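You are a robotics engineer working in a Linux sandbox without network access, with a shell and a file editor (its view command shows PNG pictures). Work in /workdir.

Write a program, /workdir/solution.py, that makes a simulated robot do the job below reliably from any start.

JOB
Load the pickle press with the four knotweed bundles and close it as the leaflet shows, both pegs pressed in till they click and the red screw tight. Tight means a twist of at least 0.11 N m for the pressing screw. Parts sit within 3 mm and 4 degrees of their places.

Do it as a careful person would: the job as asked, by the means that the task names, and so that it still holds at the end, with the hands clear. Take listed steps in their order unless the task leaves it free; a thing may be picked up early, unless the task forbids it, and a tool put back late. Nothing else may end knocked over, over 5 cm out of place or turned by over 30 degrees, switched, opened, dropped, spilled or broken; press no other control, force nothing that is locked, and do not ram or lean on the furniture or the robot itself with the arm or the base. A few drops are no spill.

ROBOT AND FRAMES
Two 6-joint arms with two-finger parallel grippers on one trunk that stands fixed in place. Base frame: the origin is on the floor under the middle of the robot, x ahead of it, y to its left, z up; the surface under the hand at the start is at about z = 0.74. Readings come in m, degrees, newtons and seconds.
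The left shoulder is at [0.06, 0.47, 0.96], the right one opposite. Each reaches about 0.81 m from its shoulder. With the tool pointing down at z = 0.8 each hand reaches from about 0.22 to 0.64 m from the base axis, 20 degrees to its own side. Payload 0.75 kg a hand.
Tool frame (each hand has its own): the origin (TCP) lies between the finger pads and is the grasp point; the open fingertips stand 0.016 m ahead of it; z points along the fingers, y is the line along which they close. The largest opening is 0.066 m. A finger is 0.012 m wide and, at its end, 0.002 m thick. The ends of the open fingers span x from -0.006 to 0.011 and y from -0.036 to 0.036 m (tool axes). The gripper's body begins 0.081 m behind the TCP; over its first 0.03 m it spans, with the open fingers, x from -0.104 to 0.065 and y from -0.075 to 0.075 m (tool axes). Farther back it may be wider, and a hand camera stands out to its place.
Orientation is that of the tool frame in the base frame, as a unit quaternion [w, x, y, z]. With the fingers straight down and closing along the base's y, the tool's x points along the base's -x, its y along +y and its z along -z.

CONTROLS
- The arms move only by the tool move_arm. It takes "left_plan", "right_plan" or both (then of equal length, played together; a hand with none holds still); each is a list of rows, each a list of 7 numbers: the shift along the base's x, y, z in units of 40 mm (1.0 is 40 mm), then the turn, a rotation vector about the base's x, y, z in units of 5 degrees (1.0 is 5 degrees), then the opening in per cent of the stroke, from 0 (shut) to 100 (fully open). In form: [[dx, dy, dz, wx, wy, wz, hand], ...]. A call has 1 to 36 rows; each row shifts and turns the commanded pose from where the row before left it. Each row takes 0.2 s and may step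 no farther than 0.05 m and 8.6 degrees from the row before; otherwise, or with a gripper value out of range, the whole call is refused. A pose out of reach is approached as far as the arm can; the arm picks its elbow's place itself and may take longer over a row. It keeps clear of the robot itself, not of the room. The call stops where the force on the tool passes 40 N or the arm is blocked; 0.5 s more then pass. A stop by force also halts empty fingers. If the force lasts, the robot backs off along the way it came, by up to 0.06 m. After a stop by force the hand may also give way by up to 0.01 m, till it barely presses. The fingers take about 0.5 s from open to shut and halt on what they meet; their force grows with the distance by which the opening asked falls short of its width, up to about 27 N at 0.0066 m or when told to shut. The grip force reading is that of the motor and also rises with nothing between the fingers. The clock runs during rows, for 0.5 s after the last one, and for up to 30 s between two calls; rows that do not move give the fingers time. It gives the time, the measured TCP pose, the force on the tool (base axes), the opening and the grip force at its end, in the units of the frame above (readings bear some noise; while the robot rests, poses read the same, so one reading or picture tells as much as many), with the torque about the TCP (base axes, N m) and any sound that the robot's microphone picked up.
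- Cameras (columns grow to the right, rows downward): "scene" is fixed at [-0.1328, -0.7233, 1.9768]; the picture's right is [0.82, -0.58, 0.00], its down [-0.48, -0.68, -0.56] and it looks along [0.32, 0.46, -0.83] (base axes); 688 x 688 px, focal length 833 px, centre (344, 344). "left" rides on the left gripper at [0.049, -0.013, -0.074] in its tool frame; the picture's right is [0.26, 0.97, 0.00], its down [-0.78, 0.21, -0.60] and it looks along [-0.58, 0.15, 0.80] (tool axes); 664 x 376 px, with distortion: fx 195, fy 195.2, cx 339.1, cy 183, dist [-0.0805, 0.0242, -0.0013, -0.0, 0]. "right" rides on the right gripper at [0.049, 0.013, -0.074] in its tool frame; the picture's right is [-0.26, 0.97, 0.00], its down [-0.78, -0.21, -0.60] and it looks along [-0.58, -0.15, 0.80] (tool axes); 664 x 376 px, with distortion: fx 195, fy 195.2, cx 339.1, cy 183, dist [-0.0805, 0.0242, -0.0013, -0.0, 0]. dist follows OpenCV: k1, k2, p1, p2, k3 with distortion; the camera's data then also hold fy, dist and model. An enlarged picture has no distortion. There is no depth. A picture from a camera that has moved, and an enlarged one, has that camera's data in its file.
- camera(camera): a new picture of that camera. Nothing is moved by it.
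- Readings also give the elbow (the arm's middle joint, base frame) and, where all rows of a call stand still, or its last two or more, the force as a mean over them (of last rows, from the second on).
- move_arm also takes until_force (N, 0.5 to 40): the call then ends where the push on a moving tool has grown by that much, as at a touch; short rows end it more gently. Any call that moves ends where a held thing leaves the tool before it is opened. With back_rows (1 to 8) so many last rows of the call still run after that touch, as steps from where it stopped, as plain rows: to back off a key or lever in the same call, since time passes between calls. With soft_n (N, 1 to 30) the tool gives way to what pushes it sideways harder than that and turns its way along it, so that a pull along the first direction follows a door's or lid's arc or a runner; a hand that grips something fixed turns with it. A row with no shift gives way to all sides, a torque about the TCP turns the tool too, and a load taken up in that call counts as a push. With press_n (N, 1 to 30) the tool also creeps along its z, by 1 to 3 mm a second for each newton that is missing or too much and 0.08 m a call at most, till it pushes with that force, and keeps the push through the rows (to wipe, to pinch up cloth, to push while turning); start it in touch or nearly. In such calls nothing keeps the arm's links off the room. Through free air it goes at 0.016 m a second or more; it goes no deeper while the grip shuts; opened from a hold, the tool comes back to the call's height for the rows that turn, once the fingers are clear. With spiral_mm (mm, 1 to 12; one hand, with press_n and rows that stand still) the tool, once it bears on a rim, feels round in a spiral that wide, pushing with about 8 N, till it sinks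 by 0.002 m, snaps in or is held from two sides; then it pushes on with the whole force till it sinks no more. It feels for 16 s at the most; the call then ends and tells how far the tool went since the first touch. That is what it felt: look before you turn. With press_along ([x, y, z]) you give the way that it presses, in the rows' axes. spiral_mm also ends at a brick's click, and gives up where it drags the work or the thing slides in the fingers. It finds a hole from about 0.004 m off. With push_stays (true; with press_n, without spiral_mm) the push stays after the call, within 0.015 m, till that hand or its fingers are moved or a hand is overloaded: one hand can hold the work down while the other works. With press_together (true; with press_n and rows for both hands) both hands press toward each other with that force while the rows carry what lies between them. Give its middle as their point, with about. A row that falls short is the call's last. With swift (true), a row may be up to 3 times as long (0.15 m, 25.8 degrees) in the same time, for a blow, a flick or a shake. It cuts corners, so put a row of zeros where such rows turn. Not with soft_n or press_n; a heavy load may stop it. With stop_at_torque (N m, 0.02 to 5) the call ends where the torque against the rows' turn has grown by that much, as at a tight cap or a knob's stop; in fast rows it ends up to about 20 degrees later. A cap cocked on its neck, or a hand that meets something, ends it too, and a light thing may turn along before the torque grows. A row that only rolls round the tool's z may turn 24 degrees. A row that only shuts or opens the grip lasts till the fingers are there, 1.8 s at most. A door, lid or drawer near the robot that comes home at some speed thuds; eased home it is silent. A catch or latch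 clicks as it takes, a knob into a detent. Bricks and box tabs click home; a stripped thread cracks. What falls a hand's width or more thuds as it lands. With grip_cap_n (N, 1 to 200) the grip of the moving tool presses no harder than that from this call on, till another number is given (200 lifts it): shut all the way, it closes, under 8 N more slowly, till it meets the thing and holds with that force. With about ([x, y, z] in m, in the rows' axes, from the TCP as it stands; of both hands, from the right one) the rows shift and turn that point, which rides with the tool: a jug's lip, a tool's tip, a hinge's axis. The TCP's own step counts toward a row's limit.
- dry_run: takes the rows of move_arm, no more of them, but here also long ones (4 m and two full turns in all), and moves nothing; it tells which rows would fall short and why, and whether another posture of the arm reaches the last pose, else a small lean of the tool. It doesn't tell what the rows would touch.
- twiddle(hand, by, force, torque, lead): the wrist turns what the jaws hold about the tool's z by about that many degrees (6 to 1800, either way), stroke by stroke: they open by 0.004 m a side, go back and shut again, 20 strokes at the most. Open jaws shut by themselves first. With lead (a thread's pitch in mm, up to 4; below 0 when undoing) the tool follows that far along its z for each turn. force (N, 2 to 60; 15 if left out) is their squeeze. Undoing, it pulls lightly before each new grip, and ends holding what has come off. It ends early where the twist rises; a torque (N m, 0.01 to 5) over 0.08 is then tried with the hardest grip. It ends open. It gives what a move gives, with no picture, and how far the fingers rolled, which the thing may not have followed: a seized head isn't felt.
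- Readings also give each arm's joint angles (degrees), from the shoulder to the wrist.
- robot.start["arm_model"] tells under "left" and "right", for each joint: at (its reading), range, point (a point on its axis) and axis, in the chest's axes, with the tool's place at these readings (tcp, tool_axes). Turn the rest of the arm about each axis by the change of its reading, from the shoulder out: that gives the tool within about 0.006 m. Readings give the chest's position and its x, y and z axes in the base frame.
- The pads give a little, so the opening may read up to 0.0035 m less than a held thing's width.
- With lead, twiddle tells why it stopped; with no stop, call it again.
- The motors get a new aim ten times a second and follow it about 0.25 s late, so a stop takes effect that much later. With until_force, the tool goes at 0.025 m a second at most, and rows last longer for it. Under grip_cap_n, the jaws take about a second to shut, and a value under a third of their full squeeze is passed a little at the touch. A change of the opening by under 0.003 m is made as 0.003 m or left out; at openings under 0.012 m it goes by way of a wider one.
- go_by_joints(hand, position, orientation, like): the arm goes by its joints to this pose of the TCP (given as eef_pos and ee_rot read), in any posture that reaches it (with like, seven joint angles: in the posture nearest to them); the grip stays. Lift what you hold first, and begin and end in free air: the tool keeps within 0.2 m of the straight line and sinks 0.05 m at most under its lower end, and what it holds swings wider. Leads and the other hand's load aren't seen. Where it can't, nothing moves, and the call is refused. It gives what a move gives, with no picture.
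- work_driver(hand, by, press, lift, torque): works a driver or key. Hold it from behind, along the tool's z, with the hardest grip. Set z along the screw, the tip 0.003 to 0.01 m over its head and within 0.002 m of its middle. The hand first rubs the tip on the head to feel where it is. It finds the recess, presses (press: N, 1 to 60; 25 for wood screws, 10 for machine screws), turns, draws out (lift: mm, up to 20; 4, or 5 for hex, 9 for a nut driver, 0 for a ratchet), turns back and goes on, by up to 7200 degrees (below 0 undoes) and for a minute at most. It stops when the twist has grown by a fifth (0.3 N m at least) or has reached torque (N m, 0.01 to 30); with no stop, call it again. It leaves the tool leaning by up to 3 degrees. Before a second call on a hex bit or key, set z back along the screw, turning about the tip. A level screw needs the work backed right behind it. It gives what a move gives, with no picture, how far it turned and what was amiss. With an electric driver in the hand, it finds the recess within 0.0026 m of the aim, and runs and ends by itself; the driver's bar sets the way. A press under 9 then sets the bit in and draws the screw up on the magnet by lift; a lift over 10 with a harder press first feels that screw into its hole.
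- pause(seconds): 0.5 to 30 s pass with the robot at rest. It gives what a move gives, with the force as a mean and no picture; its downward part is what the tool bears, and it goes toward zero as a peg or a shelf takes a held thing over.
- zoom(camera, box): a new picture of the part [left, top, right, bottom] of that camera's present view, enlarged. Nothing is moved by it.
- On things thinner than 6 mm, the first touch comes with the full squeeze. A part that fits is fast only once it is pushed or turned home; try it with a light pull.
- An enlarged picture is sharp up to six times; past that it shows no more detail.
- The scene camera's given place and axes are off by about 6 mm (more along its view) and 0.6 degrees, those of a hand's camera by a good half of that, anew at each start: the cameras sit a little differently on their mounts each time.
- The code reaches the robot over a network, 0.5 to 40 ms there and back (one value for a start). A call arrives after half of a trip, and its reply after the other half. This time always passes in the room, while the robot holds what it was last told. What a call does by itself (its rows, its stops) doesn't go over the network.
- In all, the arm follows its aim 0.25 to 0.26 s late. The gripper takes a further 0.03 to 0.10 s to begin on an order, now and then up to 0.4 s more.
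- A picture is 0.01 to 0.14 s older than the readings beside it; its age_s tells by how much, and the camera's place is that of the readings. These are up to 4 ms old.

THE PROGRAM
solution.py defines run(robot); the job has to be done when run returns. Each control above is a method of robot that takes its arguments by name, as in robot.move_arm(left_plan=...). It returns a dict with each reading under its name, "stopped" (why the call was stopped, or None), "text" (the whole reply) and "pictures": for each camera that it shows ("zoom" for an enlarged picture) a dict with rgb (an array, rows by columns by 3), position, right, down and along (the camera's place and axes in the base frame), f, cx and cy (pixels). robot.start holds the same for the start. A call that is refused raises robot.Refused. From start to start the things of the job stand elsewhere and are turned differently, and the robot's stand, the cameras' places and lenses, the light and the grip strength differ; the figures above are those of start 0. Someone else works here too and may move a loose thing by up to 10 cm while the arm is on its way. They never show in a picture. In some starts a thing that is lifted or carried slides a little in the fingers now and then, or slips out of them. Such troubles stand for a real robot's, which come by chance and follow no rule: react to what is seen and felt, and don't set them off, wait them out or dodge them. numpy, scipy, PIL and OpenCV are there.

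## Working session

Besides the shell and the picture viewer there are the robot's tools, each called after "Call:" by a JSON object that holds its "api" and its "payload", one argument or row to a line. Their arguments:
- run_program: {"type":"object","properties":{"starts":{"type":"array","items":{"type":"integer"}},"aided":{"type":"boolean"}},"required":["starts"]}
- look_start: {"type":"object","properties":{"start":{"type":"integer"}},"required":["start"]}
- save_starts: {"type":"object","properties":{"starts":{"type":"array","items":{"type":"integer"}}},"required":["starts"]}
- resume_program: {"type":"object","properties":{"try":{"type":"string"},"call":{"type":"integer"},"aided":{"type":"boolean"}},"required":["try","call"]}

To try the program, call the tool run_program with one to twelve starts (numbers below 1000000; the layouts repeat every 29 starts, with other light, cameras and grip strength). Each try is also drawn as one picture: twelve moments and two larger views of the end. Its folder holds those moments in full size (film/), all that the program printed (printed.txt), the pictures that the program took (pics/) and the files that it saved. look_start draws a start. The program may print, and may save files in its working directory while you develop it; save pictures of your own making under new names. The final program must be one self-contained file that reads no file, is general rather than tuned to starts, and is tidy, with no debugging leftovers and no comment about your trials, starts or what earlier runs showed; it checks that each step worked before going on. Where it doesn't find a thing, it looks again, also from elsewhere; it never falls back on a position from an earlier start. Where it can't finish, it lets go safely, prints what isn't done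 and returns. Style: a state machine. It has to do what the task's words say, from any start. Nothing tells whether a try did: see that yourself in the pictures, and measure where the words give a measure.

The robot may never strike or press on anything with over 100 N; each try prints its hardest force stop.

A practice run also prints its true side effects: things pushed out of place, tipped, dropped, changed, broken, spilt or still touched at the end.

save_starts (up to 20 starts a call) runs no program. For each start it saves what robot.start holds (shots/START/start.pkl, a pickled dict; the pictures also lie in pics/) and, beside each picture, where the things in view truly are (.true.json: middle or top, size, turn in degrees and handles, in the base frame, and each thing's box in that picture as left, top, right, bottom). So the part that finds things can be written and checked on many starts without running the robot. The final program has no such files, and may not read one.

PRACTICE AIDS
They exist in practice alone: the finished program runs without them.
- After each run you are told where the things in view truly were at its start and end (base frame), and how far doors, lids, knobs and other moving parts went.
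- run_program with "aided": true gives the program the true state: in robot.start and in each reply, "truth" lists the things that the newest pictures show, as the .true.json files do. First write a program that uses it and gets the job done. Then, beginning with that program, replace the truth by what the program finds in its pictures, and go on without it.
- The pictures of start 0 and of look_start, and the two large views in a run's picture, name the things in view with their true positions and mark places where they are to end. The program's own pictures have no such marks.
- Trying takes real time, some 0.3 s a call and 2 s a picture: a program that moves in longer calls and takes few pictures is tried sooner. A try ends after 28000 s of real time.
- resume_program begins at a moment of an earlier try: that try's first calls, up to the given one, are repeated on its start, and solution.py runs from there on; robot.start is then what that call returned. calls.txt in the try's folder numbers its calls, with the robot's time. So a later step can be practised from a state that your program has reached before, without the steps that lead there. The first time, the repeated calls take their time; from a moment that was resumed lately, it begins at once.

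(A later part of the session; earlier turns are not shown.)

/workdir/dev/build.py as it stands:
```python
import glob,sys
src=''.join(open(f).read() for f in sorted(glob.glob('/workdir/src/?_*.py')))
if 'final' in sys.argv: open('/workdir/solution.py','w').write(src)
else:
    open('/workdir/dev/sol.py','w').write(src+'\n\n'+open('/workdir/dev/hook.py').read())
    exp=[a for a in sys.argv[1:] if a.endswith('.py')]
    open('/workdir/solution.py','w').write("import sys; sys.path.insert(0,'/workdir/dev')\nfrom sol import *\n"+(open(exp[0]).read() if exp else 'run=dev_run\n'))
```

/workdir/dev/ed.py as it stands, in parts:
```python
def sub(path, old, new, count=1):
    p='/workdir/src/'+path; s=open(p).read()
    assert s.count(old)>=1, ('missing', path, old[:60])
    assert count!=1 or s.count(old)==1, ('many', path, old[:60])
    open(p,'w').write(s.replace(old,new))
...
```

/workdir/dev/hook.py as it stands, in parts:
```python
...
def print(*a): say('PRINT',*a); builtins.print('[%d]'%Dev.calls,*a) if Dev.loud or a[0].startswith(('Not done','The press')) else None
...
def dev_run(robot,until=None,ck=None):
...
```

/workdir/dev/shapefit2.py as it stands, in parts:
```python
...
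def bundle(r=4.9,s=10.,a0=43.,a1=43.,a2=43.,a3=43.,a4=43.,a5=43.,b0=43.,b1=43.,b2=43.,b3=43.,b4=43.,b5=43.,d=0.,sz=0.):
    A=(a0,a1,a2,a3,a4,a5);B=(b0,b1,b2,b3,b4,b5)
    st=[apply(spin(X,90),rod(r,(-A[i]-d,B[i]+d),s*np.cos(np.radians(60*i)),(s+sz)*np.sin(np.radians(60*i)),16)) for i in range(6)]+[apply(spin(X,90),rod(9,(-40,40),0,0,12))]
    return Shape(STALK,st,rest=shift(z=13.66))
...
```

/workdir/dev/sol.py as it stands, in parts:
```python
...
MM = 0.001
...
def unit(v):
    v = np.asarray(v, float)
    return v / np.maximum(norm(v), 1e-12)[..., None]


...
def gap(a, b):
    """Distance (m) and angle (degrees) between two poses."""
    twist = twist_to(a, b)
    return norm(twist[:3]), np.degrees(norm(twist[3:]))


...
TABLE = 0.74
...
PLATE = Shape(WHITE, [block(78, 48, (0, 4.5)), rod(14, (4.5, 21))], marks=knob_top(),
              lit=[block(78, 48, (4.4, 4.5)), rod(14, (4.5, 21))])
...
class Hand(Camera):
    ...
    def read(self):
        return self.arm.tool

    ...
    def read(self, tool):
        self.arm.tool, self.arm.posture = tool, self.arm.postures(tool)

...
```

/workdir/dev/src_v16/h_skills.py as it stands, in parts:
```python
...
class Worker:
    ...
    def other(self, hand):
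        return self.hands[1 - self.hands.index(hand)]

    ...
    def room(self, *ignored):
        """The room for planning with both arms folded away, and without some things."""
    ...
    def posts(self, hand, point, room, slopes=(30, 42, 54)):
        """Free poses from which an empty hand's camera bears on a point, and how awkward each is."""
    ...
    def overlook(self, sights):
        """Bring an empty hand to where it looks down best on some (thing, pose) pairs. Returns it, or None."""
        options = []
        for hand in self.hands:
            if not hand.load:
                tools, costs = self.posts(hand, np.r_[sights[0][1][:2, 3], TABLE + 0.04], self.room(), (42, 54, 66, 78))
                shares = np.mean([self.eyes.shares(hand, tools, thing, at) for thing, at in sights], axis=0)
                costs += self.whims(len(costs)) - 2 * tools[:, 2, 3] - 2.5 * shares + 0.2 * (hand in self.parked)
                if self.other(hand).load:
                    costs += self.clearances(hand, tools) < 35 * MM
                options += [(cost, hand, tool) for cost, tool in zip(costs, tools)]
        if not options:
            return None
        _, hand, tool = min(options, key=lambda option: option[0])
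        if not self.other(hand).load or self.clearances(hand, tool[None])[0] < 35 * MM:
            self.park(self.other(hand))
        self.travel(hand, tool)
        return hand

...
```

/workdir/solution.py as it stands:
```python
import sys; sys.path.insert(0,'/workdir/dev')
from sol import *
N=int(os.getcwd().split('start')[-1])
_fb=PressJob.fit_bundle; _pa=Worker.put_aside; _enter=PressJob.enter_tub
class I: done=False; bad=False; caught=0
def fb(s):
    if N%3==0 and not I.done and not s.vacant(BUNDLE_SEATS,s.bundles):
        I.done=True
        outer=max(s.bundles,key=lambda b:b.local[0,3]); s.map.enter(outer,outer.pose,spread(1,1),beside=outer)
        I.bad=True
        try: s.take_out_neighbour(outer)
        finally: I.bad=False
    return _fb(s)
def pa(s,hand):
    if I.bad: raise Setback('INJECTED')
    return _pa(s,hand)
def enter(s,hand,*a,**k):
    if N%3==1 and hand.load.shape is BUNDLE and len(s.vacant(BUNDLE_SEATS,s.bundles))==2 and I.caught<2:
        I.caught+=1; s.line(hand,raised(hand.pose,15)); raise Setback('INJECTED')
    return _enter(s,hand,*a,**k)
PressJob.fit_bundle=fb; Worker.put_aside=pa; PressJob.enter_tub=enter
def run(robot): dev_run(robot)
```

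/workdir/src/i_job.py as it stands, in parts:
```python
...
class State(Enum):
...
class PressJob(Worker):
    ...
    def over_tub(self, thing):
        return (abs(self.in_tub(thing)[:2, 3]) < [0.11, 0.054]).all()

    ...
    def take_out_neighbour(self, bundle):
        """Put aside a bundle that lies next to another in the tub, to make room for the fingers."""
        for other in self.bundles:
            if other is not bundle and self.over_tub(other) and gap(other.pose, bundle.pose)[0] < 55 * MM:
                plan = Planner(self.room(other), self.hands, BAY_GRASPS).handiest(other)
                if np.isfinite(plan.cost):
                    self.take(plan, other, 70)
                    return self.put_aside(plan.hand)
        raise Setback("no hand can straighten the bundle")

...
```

View /workdir/dev/m.png

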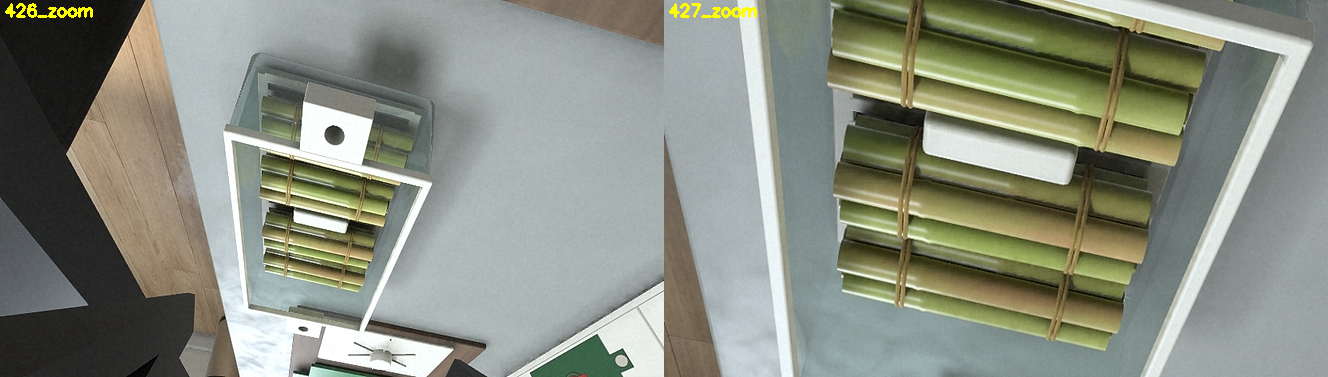

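```bash
cd /workdir; grep -n "inspect(\|overlook(" src/*.py; grep -n "BAY_GRASPS" -B1 -A3 src/g_planner.py; grep -n "class Grasp" -A40 src/g_planner.py; grep -n "def takes" -A25 src/g_planner.py; grep -n "def place_cost" -A22 src/g_planner.py; ls runs/095_start198/*.pkl | sort -t_ -k4 -n | head -40; grep -n "def dev_run" -A30 dev/hook.py
```

```text
src/h_skills.py:139:    def overlook(self, sights):
src/h_skills.py:158:    def inspect(self, thing, contents=()):
src/h_skills.py:160:        hand = self.overlook([(part, part.pose) for part in (thing, *contents)])
src/h_skills.py:203:                hand = self.overlook([(thing, at)])
src/h_skills.py:396:            self.inspect(thing)
src/i_job.py:428:        hand = self.inspect(self.tub, [bundle, bundle])
src/i_job.py:459:        hand = self.inspect(self.tub, fitted)
102-}
103:BAY_GRASPS = bundle_grasps(0, 4.5) + bundle_grasps(0, 2.5, 3) + wedging_grasps()
104-RESCUE_GRASPS = {
105-    TUB: [grasp for x in (-82, 82) for y in (-32, 32) for grasp in flat_grasps((x, y, 58), 12, 4, 26, (90, -90))],
106-    GRID: flat_grasps((0, 0, 19), 8, 40, 56, (0, 180)),
8:class Grasp:
9-    """A way to hold a shape: the tool's pose in the shape's frame, the width held and the opening to come with.
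10-
11-    The fingers pinch at spot (mm), back mm from their tips. They start out pointing down on the resting shape
12-    and closing along y; yaw turns them, roll tips them sideways and lean swings them about their closing line.
13-    snap is the roll that is added as the shape turns its faces to the closing fingers, askew the yaw that is undone.
14-    aside is how far off the shape's middle the fingers come down, so that one of them may wedge itself into a gap.
15-    freed is the opening with which to let go, if less than that to come with.
16-    cost tells how ill the grasp suits fitting the thing into the press.
17-    """
18-
19-    def __init__(self, spot, back, width, opening, yaw=0, lean=0, roll=0, snap=0, freed=np.inf, askew=0, cost=0.0,
20-                 aside=0, rest=np.eye(4)):
21-        def tool(turned_by, rolled_by):
22-            return (pose(rest[:3, :3].T) @ shift(*spot) @ spin(UP, turned_by) @ DOWN @ spin(X, rolled_by)
23-                    @ spin(Y, lean) @ shift(-2.6, 0, back - 16))
24-
25-        self.tool = tool(yaw + askew, roll) @ shift(y=aside)
26-        self.snap = self.tool @ inverse(tool(yaw, roll + snap))
27-        self.width, self.opening, self.freed = width * MM, opening * MM, min(freed, opening) * MM
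28-        self.askew, self.wedge, self.cost = abs(askew), 0.4 * abs(aside) * MM, cost
29-
30-    def narrowed(self):
31-        """This grasp for tight places: less wide open and less deep."""
32-        other = copy(self)
33-        other.tool, other.opening = backed(self.tool, 1.5), min(self.opening, self.width + 4.5 * MM)
34-        other.freed = min(self.freed, other.opening)
35-        return other
36-
37-
38-def flat_grasps(spot, back, width, opening, yaws):
39-    return [Grasp(spot, back, width, opening, yaw, lean) for yaw in yaws for lean in range(-45, 46, 9)]
40-
41-
42-def knob_grasps(height, width):
43-    """On a round knob. With the fingers closing lengthwise the camera sees both ends of the tub."""
44-    return [Grasp((0, 0, height), 6, width, width + 18, yaw, lean, cost=1.5 * np.cos(np.radians(yaw)) ** 2)
45-            for yaw in range(0, 360, 30) for lean in range(-45, 46, 9)]
46-
47-
48-def bundle_grasps(back, play, surcharge=0):
261:    def takes(self, thing):
262-        """The costs of taking a thing from where it lies; grasps like those that missed it cost more."""
263-        costs = self.strains(thing.pose)
264-        for g in np.flatnonzero(np.isfinite(costs).any(0)):
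265-            costs[:, g] += self.pick_cost(thing.pose, g)
266-        for hand, missed in thing.misses:
267-            apart = np.array([gap(missed, thing.pose @ tool) for tool in self.tools]) / [20 * MM, 25]
268-            costs[self.hands.index(hand)] += 3 * np.exp(-norm(apart) ** 2) + 0.5 * (apart[:, 0] < 2)
269-        return costs
270-
271-    def handiest(self, thing):
272-        """The plan that just gets at a thing most easily."""
273-        costs = self.takes(thing) + [grasp.askew / 12 + min(grasp.cost, 3) / 2 for grasp in self.grasps]
274-        h, g = np.unravel_index(costs.argmin(), costs.shape)
275-        return Plan(self.hands[h], self.grasps[g], None, costs[h, g])
276-
277-    def puts(self, goals):
278-        """The least costs of putting it at one of the goals, and which goal that is."""
279-        tipped = abs(goals.poses[:, 2, :3] @ self.tools[:, :3, 1].T)
280-        bounds = (self.strains(goals.poses, goals.lift) + self.misfits + np.reshape(goals.surcharges, (-1, 1))
281-                  + goals.tipping * np.maximum(tipped - 0.15, 0))
282-        if goals.pushed:
283-            points = apply(goals.poses[:, None] @ self.tools, HAND_POINTS)
284-            bounds += 5 * np.clip(1 - Room([(ROBOT_BODY, np.eye(4))]).distance(points) / (32 * MM), 0, 1)
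285-        costs = np.full((len(self.hands), len(self.grasps)), np.inf)
286-        choices = np.zeros(costs.shape, int)
207:def place_cost(room, tool, grasp):
208-    held = room.clearance(np.array([raised(tool, mm) for mm in (0, 15, 35)]), grasp.width)
209-    freed = room.clearance(np.array([backed(tool, mm) for mm in (0, 12, 30)]), grasp.freed)
210-    return 2.5 * crowding(min(held.min(), freed.min()))
211-
212-
213-class Goals:
214-    """Poses at one of which a thing is to be put, coming down from lift (mm) above, with a surcharge for each.
215-
216-    tipping is the surcharge for fingers that close along the vertical instead of the level.
217-    pushed says that the arm will be aimed past the goal, which the robot does not allow close to its own body.
218-    """
219-
220-    def __init__(self, poses, lift=32, surcharges=0, tipping=0, pushed=False):
221-        self.poses, self.lift, self.surcharges, self.tipping, self.pushed = poses, lift, surcharges, tipping, pushed
222-
223-
224-class Plan:
225-    """One hand takes a thing with a grasp and puts it at one of some goals, given by its index."""
226-
227-    def __init__(self, hand, grasp, choice, cost):
228-        self.hand, self.grasp, self.choice, self.cost = hand, grasp, choice, cost
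229-
--
258:    def place_cost(self, at, g):
259-        return place_cost(self.room, at @ self.tools[g], self.grasps[g])
260-
261-    def takes(self, thing):
262-        """The costs of taking a thing from where it lies; grasps like those that missed it cost more."""
263-        costs = self.strains(thing.pose)
264-        for g in np.flatnonzero(np.isfinite(costs).any(0)):
265-            costs[:, g] += self.pick_cost(thing.pose, g)
266-        for hand, missed in thing.misses:
267-            apart = np.array([gap(missed, thing.pose @ tool) for tool in self.tools]) / [20 * MM, 25]
268-            costs[self.hands.index(hand)] += 3 * np.exp(-norm(apart) ** 2) + 0.5 * (apart[:, 0] < 2)
269-        return costs
270-
271-    def handiest(self, thing):
272-        """The plan that just gets at a thing most easily."""
273-        costs = self.takes(thing) + [grasp.askew / 12 + min(grasp.cost, 3) / 2 for grasp in self.grasps]
274-        h, g = np.unravel_index(costs.argmin(), costs.shape)
275-        return Plan(self.hands[h], self.grasps[g], None, costs[h, g])
276-
277-    def puts(self, goals):
278-        """The least costs of putting it at one of the goals, and which goal that is."""
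279-        tipped = abs(goals.poses[:, 2, :3] @ self.tools[:, :3, 1].T)
280-        bounds = (self.strains(goals.poses, goals.lift) + self.misfits + np.reshape(goals.surcharges, (-1, 1))
runs/095_start198/ck_SURVEY_2.pkl
runs/095_start198/ck_TUB_43.pkl
runs/095_start198/ck_TUB_72.pkl
runs/095_start198/ck_GRID_101.pkl
runs/095_start198/ck_BUNDLES_158.pkl
runs/095_start198/ck_BUNDLES_222.pkl
runs/095_start198/ck_BUNDLES_284.pkl
runs/095_start198/ck_BUNDLES_329.pkl
runs/095_start198/ck_BUNDLES_381.pkl
runs/095_start198/ck_BUNDLES_415.pkl
runs/095_start198/ck_BUNDLES_420.pkl
runs/095_start198/ck_BUNDLES_426.pkl
runs/095_start198/ck_BUNDLES_439.pkl
runs/095_start198/ck_BUNDLES_445.pkl
runs/095_start198/ck_BUNDLES_451.pkl
runs/095_start198/ck_BUNDLES_457.pkl
runs/095_start198/ck_BUNDLES_470.pkl
runs/095_start198/ck_BUNDLES_503.pkl
runs/095_start198/ck_BUNDLES_508.pkl
runs/095_start198/ck_BUNDLES_554.pkl
runs/095_start198/ck_BUNDLES_573.pkl
runs/095_start198/ck_BUNDLES_590.pkl
runs/095_start198/ck_BUNDLES_637.pkl
runs/095_start198/ck_PLATE_637.pkl
runs/095_start198/ck_LID_686.pkl
runs/095_start198/ck_PEGS_727.pkl
runs/095_start198/ck_PEGS_778.pkl
runs/095_start198/ck_PEGS_858.pkl
runs/095_start198/ck_SCREW_858.pkl
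runs/095_start198/ck_TIGHTEN_945.pkl
runs/095_start198/ck_CLEAR_1014.pkl
159:def dev_run(robot,until=None,ck=None):
160-    robot=Spy(robot); Dev.until=until; first=State.SURVEY
161-    job=PressJob(robot) if ck is None else None
162-    if ck: job,first=restore(robot,ck); job.handlers={k:getattr(job,v) for k,v in _HANDLERS.items()}
163-    job.handlers={k:_logged(job,k,f) for k,f in job.handlers.items()}
164-    if ck and first is not State.SURVEY: job.handlers[State.SURVEY]=lambda: first
165-    try: job.run()
166-    except SystemExit: pass
167-    except Exception: say('CRASH',traceback.format_exc()); builtins.print(traceback.format_exc()[-600:])
168-    say('FINAL',all_true(job))
169-    say('END t %.0f cpu %.0f'%(time.time()-Dev.t0,time.process_time()))
170-_HANDLERS=dict(zip(State,'survey place_tub fit_grid fit_bundle fit_plate fit_lid fit_peg fit_screw tighten clear'.split()))
171-wrap_method(Eyes,'rummage',lambda s,r,c,t,*a: say('RUMMAGE',t.name,t.known and (t.pose[:3,3].round(3),angle_between(t.pose[:3,:3]@t.shape.rest[2,:3],UP).round(),versus(t.shape,t.pose))))
172-wrap_method(Planner,'handiest',lambda s,r,*a: say('handiest %.1f'%r.cost,r.hand.name,*ylr(r.grasp,a[0].shape),r.grasp.askew,r.grasp.width))
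173-wrap_method(PressJob,'move_aside',lambda s,r,t,site: say('ASIDE',t.name,t.pose[:2,3].round(3),'site',site[:2,3].round(3)))
174-wrap_method(PressJob,'place_tub',lambda s,r: say('SITE',s.tub.pose[:2,3].round(3),yaw_of(s.tub.pose).round()))
175-
176-def ylr(g,shape):
177-    R=DOWN[:3,:3].T@shape.rest[:3,:3]@g.tool[:3,:3]
178-    y,r,l=Rotation.from_matrix(R).as_euler('ZXY',degrees=True); return round(-y),round(l),round(r)
```

```bash
cd /workdir/dev; cat > e36.py <<'EOF'
from ed import *
sub('h_skills.py','''        """Bring an empty hand to where it looks down best on some (thing, pose) pairs. Returns it, or None."""
        options = []
        for hand in self.hands:
            if not hand.load:
                tools, costs = self.posts(hand, np.r_[sights[0][1][:2, 3], TABLE + 0.04], self.room(), (42, 54, 66, 78))
''','''        """Bring an empty hand to where it looks down best on some (thing, pose) pairs. Returns it, or None."""
        options, first = [], sights[0][1]
        for hand in self.hands:
            if not hand.load:
                tools, costs = self.posts(hand, np.r_[first[:2, 3], TABLE + 0.04], self.room(), (42, 54, 66, 78))
                if len(sights) > 1:  # seen aslant along the tub, its contents run together
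                    rays = unit(first[:3, 3] - (tools @ hand.mount)[:, :3, 3])
                    costs += 3 * np.maximum(abs(rays @ first[:3, 0]) - 0.25, 0)
''')
sub('i_job.py','''        for other in self.bundles:
            if other is not bundle and self.over_tub(other) and gap(other.pose, bundle.pose)[0] < 55 * MM:
''','''        for other in sorted(self.bundles, key=lambda other: gap(other.pose, bundle.pose)[0])[1:]:
            if self.over_tub(other) and gap(other.pose, bundle.pose)[0] < 45 * MM:
''')
EOF
python3 e36.py; cat > x25.py <<'EOF'
def run(robot): dev_run(robot, until=State.PLATE, ck='/workdir/runs/095_start198/ck_BUNDLES_381.pkl')
EOF
cd ..; python3 dev/build.py dev/x25.py; grep -n "Dev.until" dev/hook.py; cat solution.py; grep -n "def wedging_grasps" -A12 src/g_planner.py; python3 - <<'EOF'
import glob,re,json,numpy as np
# how slanted were the views of the final review so far?
for d in sorted(glob.glob('/workdir/runs/095_start*')):
    L=open(d+'/dev.txt').read().split('\n')
    for i,l in enumerate(L):
        if 'STATE PLATE' in l:
            for m in L[i:i+4]:
                if 'travel' in m: print(d[-3:],m[:90])
EOF
```

```text
155:        if state is Dev.until: raise SystemExit
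158:Dev.until=None; PressJob.PATIENCE=9
160:    robot=Spy(robot); Dev.until=until; first=State.SURVEY
import sys; sys.path.insert(0,'/workdir/dev')
from sol import *
def run(robot): dev_run(robot, until=State.PLATE, ck='/workdir/runs/095_start198/ck_BUNDLES_381.pkl')
61:def wedging_grasps():
62-    """On a bundle that lies hard by another, clear of the grid's tab."""
63-    return [Grasp((0, y, 0), 3, 29, 37, yaw, lean, freed=34, aside=3.7 * side, cost=8 + (lean / 14) ** 2)
64-            for y in (-30, 30) for yaw in (90, -90) for lean in range(-24, 25, 8) for side in (-1, 1)]
65-
66-
67-def lying_grasps(spot, back, width, opening, yaw, leans=range(-48, 49, 8), rolls=(0,), askews=(0,), fitting=False):
68-    """On a lying peg or screw, both ways round. One for fitting leans over the head and has the camera on the stem."""
69-    return [Grasp(spot, back, width, opening, yaw + flip, lean * way, roll, askew=askew, rest=PEG.rest,
70-                  cost=((lean - 38) / 20) ** 2 if fitting and way == 1 and lean >= 16 else np.inf)
71-            for flip, way in ((0, 1), (180, -1)) for lean in leans for roll in rolls for askew in askews]
72-
73-
195 [456 662] travel right [ 0.09 -0.24  0.99] q [ 83. 102. 113.  -0.  78.   3.] bias [-4.9  4
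195 [457 667] travel left [0.33 0.08 0.96] q [-54.  59.  74.  -2.  68.   4.] bias [-1.8 -2.   
197 [406 538] travel left [0.09 0.24 0.99] q [-83. 102. 114.  -0.  79.  -2.] bias [-2.2  4.  -
197 [407 540] travel right [0.37 0.02 0.94] q [58. 47. 59. -2. 57. -1.] bias [ 0.4  2.2 -1.5  
198 [638 946] travel left [0.09 0.25 1.  ] q [-82. 102. 113.   0.  79.  -2.] bias [ 4.1  5.4  
199 [556 700] travel right [ 0.09 -0.25  1.01] q [ 82. 102. 113.   0.  78.   2.] bias [-3.8 -9
199 [557 704] travel left [0.37 0.14 0.96] q [-48.  64.  80.   2.  64.   3.] bias [ 1.  -3.2  
201 [533 712] travel right [ 0.09 -0.23  1.01] q [ 83. 102. 113.  -0.  78.   3.] bias [ 1.1  8
201 [534 717] travel left [0.31 0.15 1.  ] q [-54.  75.  86.   5.  73.  -1.] bias [ 4.4 -0.3 -
202 [515 682] travel right [ 0.09 -0.24  1.  ] q [ 83. 102. 113.  -0.  78.   3.] bias [ 4.1  1
202 [516 688] travel left [0.34 0.09 0.96] q [-55.  60.  74.   2.  68.   1.] bias [ 2.2  1.2  
202 [566 748] travel right [ 0.1  -0.24  1.  ] q [ 82. 102. 113.  -0.  78.   2.] bias [ 4.6  1
202 [567 751] travel left [0.34 0.09 0.96] q [-55.  60.  74.   2.  67.   2.] bias [ 1.3  0.9  
```

Call:
{"api": "resume_program", "payload": {
  "try": "095_start198",
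  "call": 381,
  "aided": true
}}

```text
start 198: the program ran to its end; ended at 572 s after 39 calls; force stops 0; side effects: none; picture: runs/096_start198/film.png
truly, at the start (base frame, m): pickle press tub middle [0.513, 0.064, 0.773], turned 98.0 degrees; drain grid middle [0.46, 0.266, 0.761], turned 0.0 degrees; knotweed bundle middle [0.383, 0.424, 0.762], turned -4.0 degrees; knotweed bundle middle [0.433, 0.393, 0.762], turned -2.0 degrees; knotweed bundle middle [0.487, 0.389, 0.762], turned 1.0 degrees; knotweed bundle middle [0.345, 0.099, 0.754], turned 108.0 degrees; pressing plate middle [0.449, -0.15, 0.758], turned -1.0 degrees; pickle press lid middle [0.447, -0.27, 0.761], turned -1.0 degrees; locking peg middle [0.479, -0.428, 0.75], turned -65.0 degrees; locking peg middle [0.625, -0.357, 0.75], turned 118.0 degrees; pressing screw middle [0.533, -0.444, 0.753], turned -163.0 degrees; pickle press board middle [0.447, -0.254, 0.754], turned -91.0 degrees; knotweed bundle board middle [0.46, 0.328, 0.744], turned -90.0 degrees
truly, at the end (base frame, m): pickle press tub middle [0.35, 0.069, 0.773], turned 89.0 degrees; drain grid middle [0.349, 0.069, 0.757], turned 89.0 degrees; knotweed bundle middle [0.349, 0.047, 0.762], turned 89.0 degrees; knotweed bundle middle [0.35, 0.009, 0.762], turned 90.0 degrees; knotweed bundle middle [0.349, 0.092, 0.762], turned -90.0 degrees; knotweed bundle middle [0.351, 0.128, 0.762], turned -91.0 degrees; pressing plate middle [0.449, -0.15, 0.758], turned -1.0 degrees; pickle press lid middle [0.447, -0.27, 0.761], turned -1.0 degrees; locking peg middle [0.479, -0.428, 0.75], turned -65.0 degrees; locking peg middle [0.625, -0.357, 0.75], turned 118.0 degrees; pressing screw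 middle [0.533, -0.444, 0.753], turned -163.0 degrees; pickle press board middle [0.447, -0.254, 0.754], turned -91.0 degrees; knotweed bundle board middle [0.46, 0.328, 0.744], turned -90.0 degrees; pickle press leaflet middle [0.734, 0.029, 0.873], turned -93.0 degrees
```

```bash
cd /workdir; grep -E "travel|REVIEW|direct|TOOK|LAID|PRINT|FINAL|STATE" runs/096_start198/dev.txt | cut -c1-170; cat dev/hook.py | sed -n 150,158p; python3 dev/build.py final; awk 'length>120' solution.py | wc -l; wc -l solution.py; python3 -m pyflakes solution.py 2>&1 | head; grep -n "truth\|open(\|/workdir\|pickle\.\|import " solution.py | head -20; cp solution.py dev/final_v10.py; cp -r src dev/src_v17
```

```text
[381 519] STATE BUNDLES t 121 cpu 1
[382 526] travel right [ 0.1  -0.24  1.  ] q [ 82. 102. 113.   0.  78.   2.] bias [ 7.6 -2.6  2.3  0.3 -1.  -0.4]
[383 532] travel left [0.26 0.13 0.98] q [-67.  81. 100.  16.  55. -40.] bias [ 2.3  3.4  0.4 -0.8  1.6 -0.2]
[387 532] REVIEW False bundle [-26.2   0.4  21.7] yaw -0.3 tilt 0.2 TRUE [-26.    0.5  22. ] yaw 1 tilt 0
[387 532] direct 18.0
[389 540] travel left [0.32 0.05 0.84] q [-59.  42.  66.   2.  66. -59.] bias [ 2.8  6.1 -1.4 -0.5  1.6  0.2]
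[391 542] travel left [0.32 0.05 0.82] q [-59.  41.  69.   2.  61. -60.] bias [ 2.2  2.2 -0.5 -0.3  1.7  0.2]
[400 552] TOOK bundle left yaw lean roll 90 0 0 cost 18.0
[400 552] direct 0.7
[401 558] travel right [ 0.42 -0.07  0.89] q [  33.   37.   60.   48.   74. -104.] bias [ 7.8 -2.5  2.2  0.3 -1.  -0.3]
[415 569] LAID [-23.    0.   39.7] grasp [  0.  -28.8  13.8]
[416 571] travel left [0.36 0.05 0.86] q [-55.  39.  56.   2.  74. -56.] bias [ 2.1  2.3  1.  -1.   1.8  0. ]
[420 571] REVIEW True bundle [-22.6   0.5  21.7] yaw -0.4 tilt 0.0 TRUE [-22.    0.6  22. ] yaw 0 tilt 0
[420 571] STATE BUNDLES t 153 cpu 13
[420 571] STATE PLATE t 153 cpu 13
[420 571] FINAL G(-0.0 1.0 4 y0 t0) B(-22.0 0.6 22 y0 t0) B(-60.0 -1.0 22 y1 t0) B(23.0 1.4 22 y1 t0) B(59.0 0.0 22 y0 t0)
Dev.loud=False; Dev.lastfit=None
def _logged(job,state,f):
    def g():
        say('STATE',state.name,'t %.0f cpu %.0f'%(time.time()-Dev.t0,time.process_time()))
        hs=job.handlers; job.handlers=None; checkpoint((job,state),state.name); job.handlers=hs
        if state is Dev.until: raise SystemExit
        return f()
    return g
Dev.until=None; PressJob.PATIENCE=9
0
2937 solution.py
python3.13: No module named pyflakes
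15:from contextlib import suppress
16:from copy import copy
17:from enum import Enum
18:from functools import cached_property, lru_cache
19:from itertools import product
21:import cv2
22:import numpy as np
23:from scipy.spatial.transform import Rotation
```

Call:
{"api": "run_program", "payload": {
  "starts": [200,203,204,205,206,207,208,209,210,211],
  "aided": false
}}

```text
start 200: the program ran to its end; ended at 1147 s after 815 calls; force stops 0; side effects: none; picture: runs/097_start200/film.png
truly, at the start (base frame, m): pickle press tub middle [0.403, 0.098, 0.773], turned 1.0 degrees; drain grid middle [0.388, 0.262, 0.761], turned -37.0 degrees; knotweed bundle middle [0.338, 0.438, 0.762], turned 2.0 degrees; knotweed bundle middle [0.392, 0.443, 0.762], turned -2.0 degrees; knotweed bundle middle [0.446, 0.438, 0.762], turned 1.0 degrees; knotweed bundle middle [0.552, 0.509, 0.754], turned 37.0 degrees; pressing plate middle [0.388, -0.089, 0.758], turned -1.0 degrees; pickle press lid middle [0.386, -0.209, 0.761], turned -1.0 degrees; locking peg middle [0.562, -0.251, 0.75], turned 54.0 degrees; locking peg middle [0.614, -0.155, 0.75], turned 168.0 degrees; pressing screw middle [0.421, -0.432, 0.753], turned -166.0 degrees; pickle press board middle [0.386, -0.193, 0.754], turned -91.0 degrees; knotweed bundle board middle [0.419, 0.378, 0.744], turned -90.0 degrees; pickle press leaflet middle [0.681, 0.105, 0.873], turned -95.0 degrees
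truly, at the end (base frame, m): pickle press tub middle [0.35, 0.057, 0.773], turned -5.0 degrees; drain grid middle [0.351, 0.058, 0.757], turned -4.0 degrees; knotweed bundle middle [0.411, 0.052, 0.762], turned 176.0 degrees; knotweed bundle middle [0.291, 0.061, 0.762], turned -3.0 degrees; knotweed bundle middle [0.373, 0.056, 0.762], turned 176.0 degrees; knotweed bundle middle [0.327, 0.058, 0.762], turned 175.0 degrees; pressing plate middle [0.351, 0.057, 0.786], turned -5.0 degrees; pickle press lid middle [0.351, 0.056, 0.813], turned 175.0 degrees; locking peg middle [0.446, 0.049, 0.811], turned -94.0 degrees; locking peg middle [0.255, 0.065, 0.811], turned -55.0 degrees; pressing screw middle [0.351, 0.056, 0.821], turned 116.0 degrees; pickle press board middle [0.386, -0.193, 0.754], turned -91.0 degrees; knotweed bundle board middle [0.419, 0.378, 0.744], turned -90.0 degrees
Trying to lay the four bundles on the grid: the bundle does not sit in its place
Trying to lay the four bundles on the grid: the bundle does not sit in its place
The press is loaded and closed, both pegs have clicked and the screw is tight.

start 203: the program ran to its end; ended at 1174 s after 830 calls; force stops 0; side effects: none; picture: runs/097_start203/film.png
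truly, at the start (base frame, m): pickle press tub middle [0.45, 0.019, 0.773], turned -97.0 degrees; drain grid middle [0.41, 0.216, 0.761], turned 0.0 degrees; knotweed bundle middle [0.353, 0.436, 0.754], turned 104.0 degrees; knotweed bundle middle [0.383, 0.343, 0.762], turned -2.0 degrees; knotweed bundle middle [0.437, 0.339, 0.762], turned 1.0 degrees; knotweed bundle middle [0.602, 0.385, 0.754], turned -86.0 degrees; pressing plate middle [0.424, -0.165, 0.758], turned 1.0 degrees; pickle press lid middle [0.394, -0.314, 0.761], turned 1.0 degrees; locking peg middle [0.408, -0.535, 0.75], turned -67.0 degrees; locking peg middle [0.577, -0.457, 0.75], turned 62.0 degrees; pressing screw middle [0.674, -0.298, 0.753], turned 145.0 degrees; pickle press board middle [0.394, -0.298, 0.754], turned -89.0 degrees; knotweed bundle board middle [0.41, 0.278, 0.744], turned -90.0 degrees; pickle press leaflet middle [0.677, -0.011, 0.873], turned -87.0 degrees
truly, at the end (base frame, m): pickle press tub middle [0.359, 0.051, 0.773], turned 180.0 degrees; drain grid middle [0.358, 0.051, 0.757], turned 180.0 degrees; knotweed bundle middle [0.42, 0.051, 0.762], turned 0.0 degrees; knotweed bundle middle [0.299, 0.051, 0.762], turned 0.0 degrees; knotweed bundle middle [0.38, 0.051, 0.762], turned -179.0 degrees; knotweed bundle middle [0.335, 0.051, 0.762], turned -179.0 degrees; pressing plate middle [0.358, 0.051, 0.786], turned 0.0 degrees; pickle press lid middle [0.359, 0.05, 0.813], turned 180.0 degrees; locking peg middle [0.263, 0.051, 0.811], turned -178.0 degrees; locking peg middle [0.455, 0.051, 0.811], turned -140.0 degrees; pressing screw middle [0.359, 0.05, 0.821], turned 108.0 degrees; pickle press board middle [0.394, -0.299, 0.754], turned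 -89.0 degrees; knotweed bundle board middle [0.41, 0.278, 0.744], turned -90.0 degrees
Trying to lay the four bundles on the grid: the bundle does not sit in its place
Trying to lay the four bundles on the grid: the bundle is not where it was
The press is loaded and closed, both pegs have clicked and the screw is tight.

start 204: the program ran to its end; ended at 1517 s after 1096 calls; force stops 0; side effects: none; picture: runs/097_start204/film.png
truly, at the start (base frame, m): pickle press tub middle [0.404, -0.026, 0.773], turned -180.0 degrees; drain grid middle [0.378, 0.15, 0.76], turned 117.0 degrees; knotweed bundle middle [0.518, 0.332, 0.759], turned -79.0 degrees; knotweed bundle middle [0.363, 0.35, 0.762], turned 0.0 degrees; knotweed bundle middle [0.417, 0.347, 0.762], turned 3.0 degrees; knotweed bundle middle [0.547, 0.179, 0.754], turned -165.0 degrees; pressing plate middle [0.41, -0.189, 0.758], turned 0.0 degrees; pickle press lid middle [0.41, -0.309, 0.761], turned 0.0 degrees; locking peg middle [0.622, -0.484, 0.75], turned 127.0 degrees; locking peg middle [0.477, -0.515, 0.75], turned 159.0 degrees; pressing screw middle [0.449, -0.441, 0.761], turned -88.0 degrees; knotweed bundle board middle [0.392, 0.286, 0.744], turned -88.0 degrees; pickle press board middle [0.41, -0.293, 0.754], turned -90.0 degrees; pickle press leaflet middle [0.682, 0.005, 0.873], turned -84.0 degrees
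truly, at the end (base frame, m): pickle press tub middle [0.347, -0.03, 0.773], turned -180.0 degrees; drain grid middle [0.349, -0.031, 0.757], turned 1.0 degrees; knotweed bundle middle [0.408, -0.029, 0.762], turned -179.0 degrees; knotweed bundle middle [0.287, -0.03, 0.762], turned 2.0 degrees; knotweed bundle middle [0.37, -0.03, 0.762], turned 0.0 degrees; knotweed bundle middle [0.324, -0.029, 0.762], turned -179.0 degrees; pressing plate middle [0.347, -0.028, 0.786], turned 0.0 degrees; pickle press lid middle [0.347, -0.029, 0.813], turned -180.0 degrees; locking peg middle [0.251, -0.03, 0.811], turned -46.0 degrees; locking peg middle [0.443, -0.029, 0.811], turned -91.0 degrees; pressing screw middle [0.347, -0.029, 0.821], turned 91.0 degrees; knotweed bundle board middle [0.392, 0.286, 0.744], turned -88.0 degrees; pickle press board middle [0.41, -0.293, 0.754], turned -90.0 degrees
Trying to lay the four bundles on the grid: the bundle does not sit in its place
Trying to put the plate on the bundles: the plate caught on the tub
Trying to put the plate on the bundles: the plate caught on the tub
The press is loaded and closed, both pegs have clicked and the screw is tight.

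start 205: the program ran to its end; ended at 1372 s after 1019 calls; force stops 0; side effects: none; picture: runs/097_start205/film.png
truly, at the start (base frame, m): pickle press tub middle [0.407, 0.12, 0.773], turned -167.0 degrees; drain grid middle [0.401, 0.317, 0.761], turned -3.0 degrees; knotweed bundle middle [0.265, 0.496, 0.754], turned -4.0 degrees; knotweed bundle middle [0.381, 0.446, 0.762], turned -5.0 degrees; knotweed bundle middle [0.434, 0.439, 0.762], turned -2.0 degrees; knotweed bundle middle [0.499, 0.471, 0.762], turned -31.0 degrees; pressing plate middle [0.368, -0.062, 0.758], turned 6.0 degrees; pickle press lid middle [0.381, -0.181, 0.761], turned 6.0 degrees; locking peg middle [0.324, -0.315, 0.758], turned 15.0 degrees; locking peg middle [0.483, -0.433, 0.75], turned -67.0 degrees; pressing screw middle [0.337, -0.394, 0.753], turned 48.0 degrees; pickle press board middle [0.379, -0.165, 0.754], turned -84.0 degrees; knotweed bundle board middle [0.404, 0.379, 0.744], turned -93.0 degrees; pickle press leaflet middle [0.682, 0.163, 0.873], turned -92.0 degrees
truly, at the end (base frame, m): pickle press tub middle [0.406, 0.123, 0.773], turned -167.0 degrees; drain grid middle [0.406, 0.123, 0.757], turned -167.0 degrees; knotweed bundle middle [0.463, 0.137, 0.762], turned -165.0 degrees; knotweed bundle middle [0.348, 0.109, 0.762], turned 13.0 degrees; knotweed bundle middle [0.385, 0.118, 0.762], turned -167.0 degrees; pressing plate middle [0.405, 0.122, 0.786], turned 13.0 degrees; pickle press lid middle [0.407, 0.123, 0.813], turned 13.0 degrees; locking peg middle [0.313, 0.101, 0.811], turned -67.0 degrees; locking peg middle [0.5, 0.145, 0.811], turned 113.0 degrees; pressing screw middle [0.407, 0.123, 0.821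], turned -176.0 degrees; pickle press board middle [0.38, -0.165, 0.754], turned -84.0 degrees; knotweed bundle board middle [0.404, 0.379, 0.744], turned -93.0 degrees
Trying to lay the four bundles on the grid: the bundle does not sit in its place
Trying to lay the four bundles on the grid: the bundle does not sit in its place
Trying to lay the four bundles on the grid: the bundle does not sit in its place
Trying to lay the four bundles on the grid: the bundle does not sit in its place
Trying to lay the four bundles on the grid: the bundle does not sit in its place
Trying to put the plate on the bundles: the tub is not where it was
The press is loaded and closed, both pegs have clicked and the screw is tight.

start 206: the program ran to its end; ended at 1363 s after 996 calls; force stops 0; side effects: none; picture: runs/097_start206/film.png
truly, at the start (base frame, m): pickle press tub middle [0.464, 0.107, 0.773], turned 6.0 degrees; drain grid middle [0.47, 0.318, 0.761], turned -94.0 degrees; knotweed bundle middle [0.329, 0.24, 0.754], turned 157.0 degrees; knotweed bundle middle [0.433, 0.493, 0.762], turned -2.0 degrees; knotweed bundle middle [0.487, 0.489, 0.762], turned 1.0 degrees; knotweed bundle middle [0.587, 0.434, 0.759], turned 66.0 degrees; pressing plate middle [0.476, -0.034, 0.758], turned 2.0 degrees; pickle press lid middle [0.479, -0.154, 0.761], turned 2.0 degrees; locking peg middle [0.318, -0.257, 0.75], turned 142.0 degrees; locking peg middle [0.488, -0.246, 0.758], turned -48.0 degrees; pressing screw middle [0.599, -0.35, 0.753], turned 112.0 degrees; pickle press board middle [0.479, -0.138, 0.754], turned -88.0 degrees; knotweed bundle board middle [0.46, 0.428, 0.744], turned -90.0 degrees
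truly, at the end (base frame, m): pickle press tub middle [0.462, 0.107, 0.773], turned 8.0 degrees; drain grid middle [0.463, 0.106, 0.757], turned 7.0 degrees; knotweed bundle middle [0.52, 0.114, 0.762], turned 9.0 degrees; knotweed bundle middle [0.403, 0.099, 0.762], turned 8.0 degrees; knotweed bundle middle [0.484, 0.11, 0.762], turned 7.0 degrees; knotweed bundle middle [0.44, 0.103, 0.762], turned 7.0 degrees; pressing plate middle [0.461, 0.107, 0.786], turned 6.0 degrees; pickle press lid middle [0.462, 0.106, 0.813], turned 7.0 degrees; locking peg middle [0.557, 0.12, 0.811], turned 118.0 degrees; locking peg middle [0.367, 0.094, 0.811], turned -134.0 degrees; pressing screw middle [0.462, 0.106, 0.821], turned 128.0 degrees
Trying to lay the four bundles on the grid: the bundle does not sit in its place
Trying to lay the four bundles on the grid: the bundle is not where it was
Trying to lay the four bundles on the grid: the bundle does not sit in its place
Trying to lay the four bundles on the grid: the bundle does not sit in its place
The press is loaded and closed, both pegs have clicked and the screw is tight.

start 207: the program ran to its end; ended at 1674 s after 1135 calls; force stops 0; side effects: none; picture: runs/097_start207/film.png
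truly, at the start (base frame, m): pickle press tub middle [0.409, 0.067, 0.773], turned -143.0 degrees; drain grid middle [0.391, 0.267, 0.761], turned 0.0 degrees; knotweed bundle middle [0.306, 0.415, 0.762], turned 11.0 degrees; knotweed bundle middle [0.364, 0.394, 0.762], turned -2.0 degrees; knotweed bundle middle [0.418, 0.39, 0.762], turned 1.0 degrees; knotweed bundle middle [0.507, 0.439, 0.761], turned 131.0 degrees; pressing plate middle [0.368, -0.116, 0.758], turned 2.0 degrees; pickle press lid middle [0.387, -0.248, 0.761], turned 3.0 degrees; locking peg middle [0.348, -0.361, 0.758], turned -87.0 degrees; locking peg middle [0.539, -0.077, 0.75], turned -104.0 degrees; pressing screw middle [0.337, -0.459, 0.753], turned 33.0 degrees; pickle press board middle [0.386, -0.232, 0.754], turned -87.0 degrees; knotweed bundle board middle [0.391, 0.329, 0.744], turned -90.0 degrees; pickle press leaflet middle [0.679, 0.041, 0.873], turned -89.0 degrees
truly, at the end (base frame, m): pickle press tub middle [0.372, 0.092, 0.773], turned 120.0 degrees; drain grid middle [0.373, 0.093, 0.757], turned 120.0 degrees; knotweed bundle middle [0.361, 0.111, 0.762], turned -60.0 degrees; knotweed bundle middle [0.401, 0.04, 0.762], turned 120.0 degrees; knotweed bundle middle [0.343, 0.145, 0.762], turned -59.0 degrees; knotweed bundle middle [0.383, 0.072, 0.762], turned 120.0 degrees; pressing plate middle [0.372, 0.091, 0.786], turned -61.0 degrees; pickle press lid middle [0.373, 0.091, 0.813], turned -60.0 degrees; locking peg middle [0.419, 0.008, 0.811], turned -158.0 degrees; locking peg middle [0.324, 0.175, 0.811], turned -149.0 degrees; pressing screw middle [0.373, 0.091, 0.821], turned 120.0 degrees; pickle press board middle [0.386, -0.232, 0.754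], turned -87.0 degrees; knotweed bundle board middle [0.391, 0.329, 0.744], turned -90.0 degrees
Trying to lay the four bundles on the grid: the bundle does not sit in its place
Trying to lay the four bundles on the grid: the tub is not to be seen
Trying to lay the four bundles on the grid: the tub is not where it was
Trying to lay the four bundles on the grid: no hand can straighten the bundle
Trying to lay the four bundles on the grid: no hand can straighten the bundle
Trying to lay the four bundles on the grid: no hand can straighten the bundle
Trying to lay the four bundles on the grid: no hand can straighten the bundle
Trying to lay the four bundles on the grid: no hand can straighten the bundle
Trying to put the lid on: the lid did not sink into the tub
The press is loaded and closed, both pegs have clicked and the screw is tight.

start 208: the program ran to its end; ended at 1465 s after 1065 calls; force stops 0; side effects: none; picture: runs/097_start208/film.png
truly, at the start (base frame, m): pickle press tub middle [0.488, 0.009, 0.773], turned -4.0 degrees; drain grid middle [0.446, 0.193, 0.76], turned 101.0 degrees; knotweed bundle middle [0.396, 0.39, 0.762], turned 5.0 degrees; knotweed bundle middle [0.45, 0.397, 0.762], turned 1.0 degrees; knotweed bundle middle [0.504, 0.396, 0.762], turned 4.0 degrees; knotweed bundle middle [0.598, 0.422, 0.76], turned -70.0 degrees; pressing plate middle [0.425, -0.126, 0.758], turned 177.0 degrees; pickle press lid middle [0.46, -0.25, 0.761], turned -3.0 degrees; locking peg middle [0.565, -0.44, 0.75], turned -51.0 degrees; locking peg middle [0.308, -0.437, 0.75], turned 96.0 degrees; pressing screw middle [0.632, -0.376, 0.753], turned 113.0 degrees; pickle press board middle [0.461, -0.234, 0.754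], turned -93.0 degrees; knotweed bundle board middle [0.48, 0.334, 0.744], turned -87.0 degrees; pickle press leaflet middle [0.729, 0.012, 0.873], turned -86.0 degrees
truly, at the end (base frame, m): pickle press tub middle [0.375, 0.087, 0.773], turned -95.0 degrees; drain grid middle [0.375, 0.087, 0.757], turned 85.0 degrees; knotweed bundle middle [0.379, 0.146, 0.762], turned -96.0 degrees; knotweed bundle middle [0.369, 0.028, 0.762], turned 84.0 degrees; knotweed bundle middle [0.372, 0.064, 0.762], turned -95.0 degrees; pressing plate middle [0.375, 0.087, 0.786], turned 85.0 degrees; pickle press lid middle [0.375, 0.086, 0.813], turned -96.0 degrees; locking peg middle [0.384, 0.182, 0.812], turned -144.0 degrees; locking peg middle [0.366, -0.009, 0.811], turned -94.0 degrees; pressing screw middle [0.375, 0.086, 0.821], turned 115.0 degrees; pickle press board middle [0.462, -0.234, 0.754], turned -93.0 degrees
Trying to lay the four bundles on the grid: the bundle does not sit in its place
Trying to lay the four bundles on the grid: the bundle does not sit in its place
Trying to press both pegs in till they click: the peg did not find its hole
Trying to put the screw into the lid: the fingers met something on the way to the screw
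The press is loaded and closed, both pegs have clicked and the screw is tight.

start 209: the program ran to its end; ended at 1361 s after 978 calls; force stops 0; side effects: none; picture: runs/097_start209/film.png
truly, at the start (base frame, m): pickle press tub middle [0.486, 0.07, 0.773], turned -89.0 degrees; drain grid middle [0.46, 0.266, 0.761], turned 0.0 degrees; knotweed bundle middle [0.365, 0.474, 0.759], turned -5.0 degrees; knotweed bundle middle [0.433, 0.393, 0.762], turned -2.0 degrees; knotweed bundle middle [0.487, 0.389, 0.762], turned 1.0 degrees; knotweed bundle middle [0.62, 0.484, 0.754], turned -38.0 degrees; pressing plate middle [0.447, -0.13, 0.758], turned -3.0 degrees; pickle press lid middle [0.44, -0.249, 0.761], turned -3.0 degrees; locking peg middle [0.408, -0.466, 0.75], turned 27.0 degrees; locking peg middle [0.477, -0.376, 0.758], turned 66.0 degrees; pressing screw middle [0.314, -0.37, 0.757], turned 53.0 degrees; pickle press board middle [0.441, -0.233, 0.754], turned -93.0 degrees; knotweed bundle board middle [0.46, 0.328, 0.744], turned -90.0 degrees
truly, at the end (base frame, m): pickle press tub middle [0.399, 0.082, 0.773], turned 177.0 degrees; drain grid middle [0.399, 0.082, 0.757], turned -3.0 degrees; knotweed bundle middle [0.46, 0.078, 0.762], turned 178.0 degrees; knotweed bundle middle [0.337, 0.085, 0.762], turned -3.0 degrees; knotweed bundle middle [0.421, 0.081, 0.762], turned 178.0 degrees; knotweed bundle middle [0.376, 0.084, 0.762], turned 178.0 degrees; pressing plate middle [0.399, 0.08, 0.786], turned -3.0 degrees; pickle press lid middle [0.4, 0.082, 0.813], turned -4.0 degrees; locking peg middle [0.495, 0.077, 0.811], turned -95.0 degrees; locking peg middle [0.304, 0.087, 0.811], turned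 -66.0 degrees; pressing screw middle [0.4, 0.082, 0.821], turned 117.0 degrees; pickle press board middle [0.442, -0.233, 0.754], turned -93.0 degrees
Trying to lay the four bundles on the grid: the bundle does not sit in its place
Trying to put the plate on the bundles: the plate caught on the tub
Trying to put the lid on: the lid did not sink into the tub
Trying to put the lid on: the lid did not sink into the tub
The press is loaded and closed, both pegs have clicked and the screw is tight.

start 210: the program ran to its end; ended at 1098 s after 758 calls; force stops 0; side effects: none; picture: runs/097_start210/film.png
truly, at the start (base frame, m): pickle press tub middle [0.451, 0.047, 0.773], turned -12.0 degrees; drain grid middle [0.46, 0.266, 0.761], turned 0.0 degrees; knotweed bundle middle [0.379, 0.388, 0.762], turned 2.0 degrees; knotweed bundle middle [0.433, 0.393, 0.762], turned -2.0 degrees; knotweed bundle middle [0.487, 0.389, 0.762], turned 1.0 degrees; knotweed bundle middle [0.663, 0.429, 0.754], turned -68.0 degrees; pressing plate middle [0.397, -0.108, 0.758], turned -3.0 degrees; pickle press lid middle [0.437, -0.237, 0.761], turned -2.0 degrees; locking peg middle [0.599, -0.4, 0.75], turned -17.0 degrees; locking peg middle [0.327, -0.339, 0.758], turned -105.0 degrees; pressing screw middle [0.665, -0.323, 0.753], turned 172.0 degrees; pickle press board middle [0.438, -0.221, 0.754], turned -92.0 degrees; knotweed bundle board middle [0.46, 0.328, 0.744], turned -90.0 degrees
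truly, at the end (base frame, m): pickle press tub middle [0.396, 0.081, 0.773], turned -3.0 degrees; drain grid middle [0.396, 0.081, 0.757], turned -3.0 degrees; knotweed bundle middle [0.335, 0.084, 0.762], turned -3.0 degrees; knotweed bundle middle [0.457, 0.078, 0.762], turned 178.0 degrees; knotweed bundle middle [0.373, 0.081, 0.762], turned 177.0 degrees; knotweed bundle middle [0.418, 0.079, 0.762], turned 178.0 degrees; pressing plate middle [0.397, 0.081, 0.786], turned -3.0 degrees; pickle press lid middle [0.396, 0.08, 0.813], turned -3.0 degrees; locking peg middle [0.3, 0.085, 0.811], turned -94.0 degrees; locking peg middle [0.492, 0.076, 0.811], turned -96.0 degrees; pressing screw middle [0.396, 0.08, 0.821], turned -179.0 degrees; pickle press board middle [0.438, -0.221, 0.754], turned -92.0 degrees
The press is loaded and closed, both pegs have clicked and the screw is tight.

start 211: the program ran to its end; ended at 1449 s after 1019 calls; force stops 0; side effects: none; picture: runs/097_start211/film.png
truly, at the start (base frame, m): pickle press tub middle [0.483, 0.029, 0.773], turned -10.0 degrees; drain grid middle [0.51, 0.216, 0.761], turned 0.0 degrees; knotweed bundle middle [0.474, 0.462, 0.754], turned -86.0 degrees; knotweed bundle middle [0.483, 0.343, 0.762], turned -2.0 degrees; knotweed bundle middle [0.537, 0.339, 0.762], turned 1.0 degrees; knotweed bundle middle [0.74, 0.381, 0.754], turned -158.0 degrees; pressing plate middle [0.511, -0.149, 0.758], turned -6.0 degrees; pickle press lid middle [0.5, -0.269, 0.761], turned -6.0 degrees; locking peg middle [0.486, -0.475, 0.75], turned -179.0 degrees; locking peg middle [0.361, -0.472, 0.75], turned -3.0 degrees; pressing screw middle [0.606, -0.518, 0.753], turned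 135.0 degrees; pickle press board middle [0.501, -0.253, 0.754], turned -96.0 degrees; knotweed bundle board middle [0.51, 0.278, 0.744], turned -90.0 degrees
truly, at the end (base frame, m): pickle press tub middle [0.41, 0.043, 0.773], turned -93.0 degrees; drain grid middle [0.409, 0.043, 0.757], turned 87.0 degrees; knotweed bundle middle [0.412, 0.103, 0.762], turned -94.0 degrees; knotweed bundle middle [0.41, 0.066, 0.762], turned 87.0 degrees; knotweed bundle middle [0.406, -0.018, 0.762], turned -91.0 degrees; knotweed bundle middle [0.408, 0.021, 0.762], turned 87.0 degrees; pressing plate middle [0.411, 0.044, 0.786], turned -93.0 degrees; pickle press lid middle [0.41, 0.043, 0.813], turned -93.0 degrees; locking peg middle [0.415, 0.139, 0.811], turned -153.0 degrees; locking peg middle [0.405, -0.053, 0.811], turned -172.0 degrees; pressing screw middle [0.41, 0.043, 0.821], turned 106.0 degrees
Trying to lay the four bundles on the grid: the bundle slipped out of the fingers
Trying to lay the four bundles on the grid: no hand could bring the bundle to its place
Trying to put the plate on the bundles: the plate caught on the tub
The press is loaded and closed, both pegs have clicked and the screw is tight.
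```

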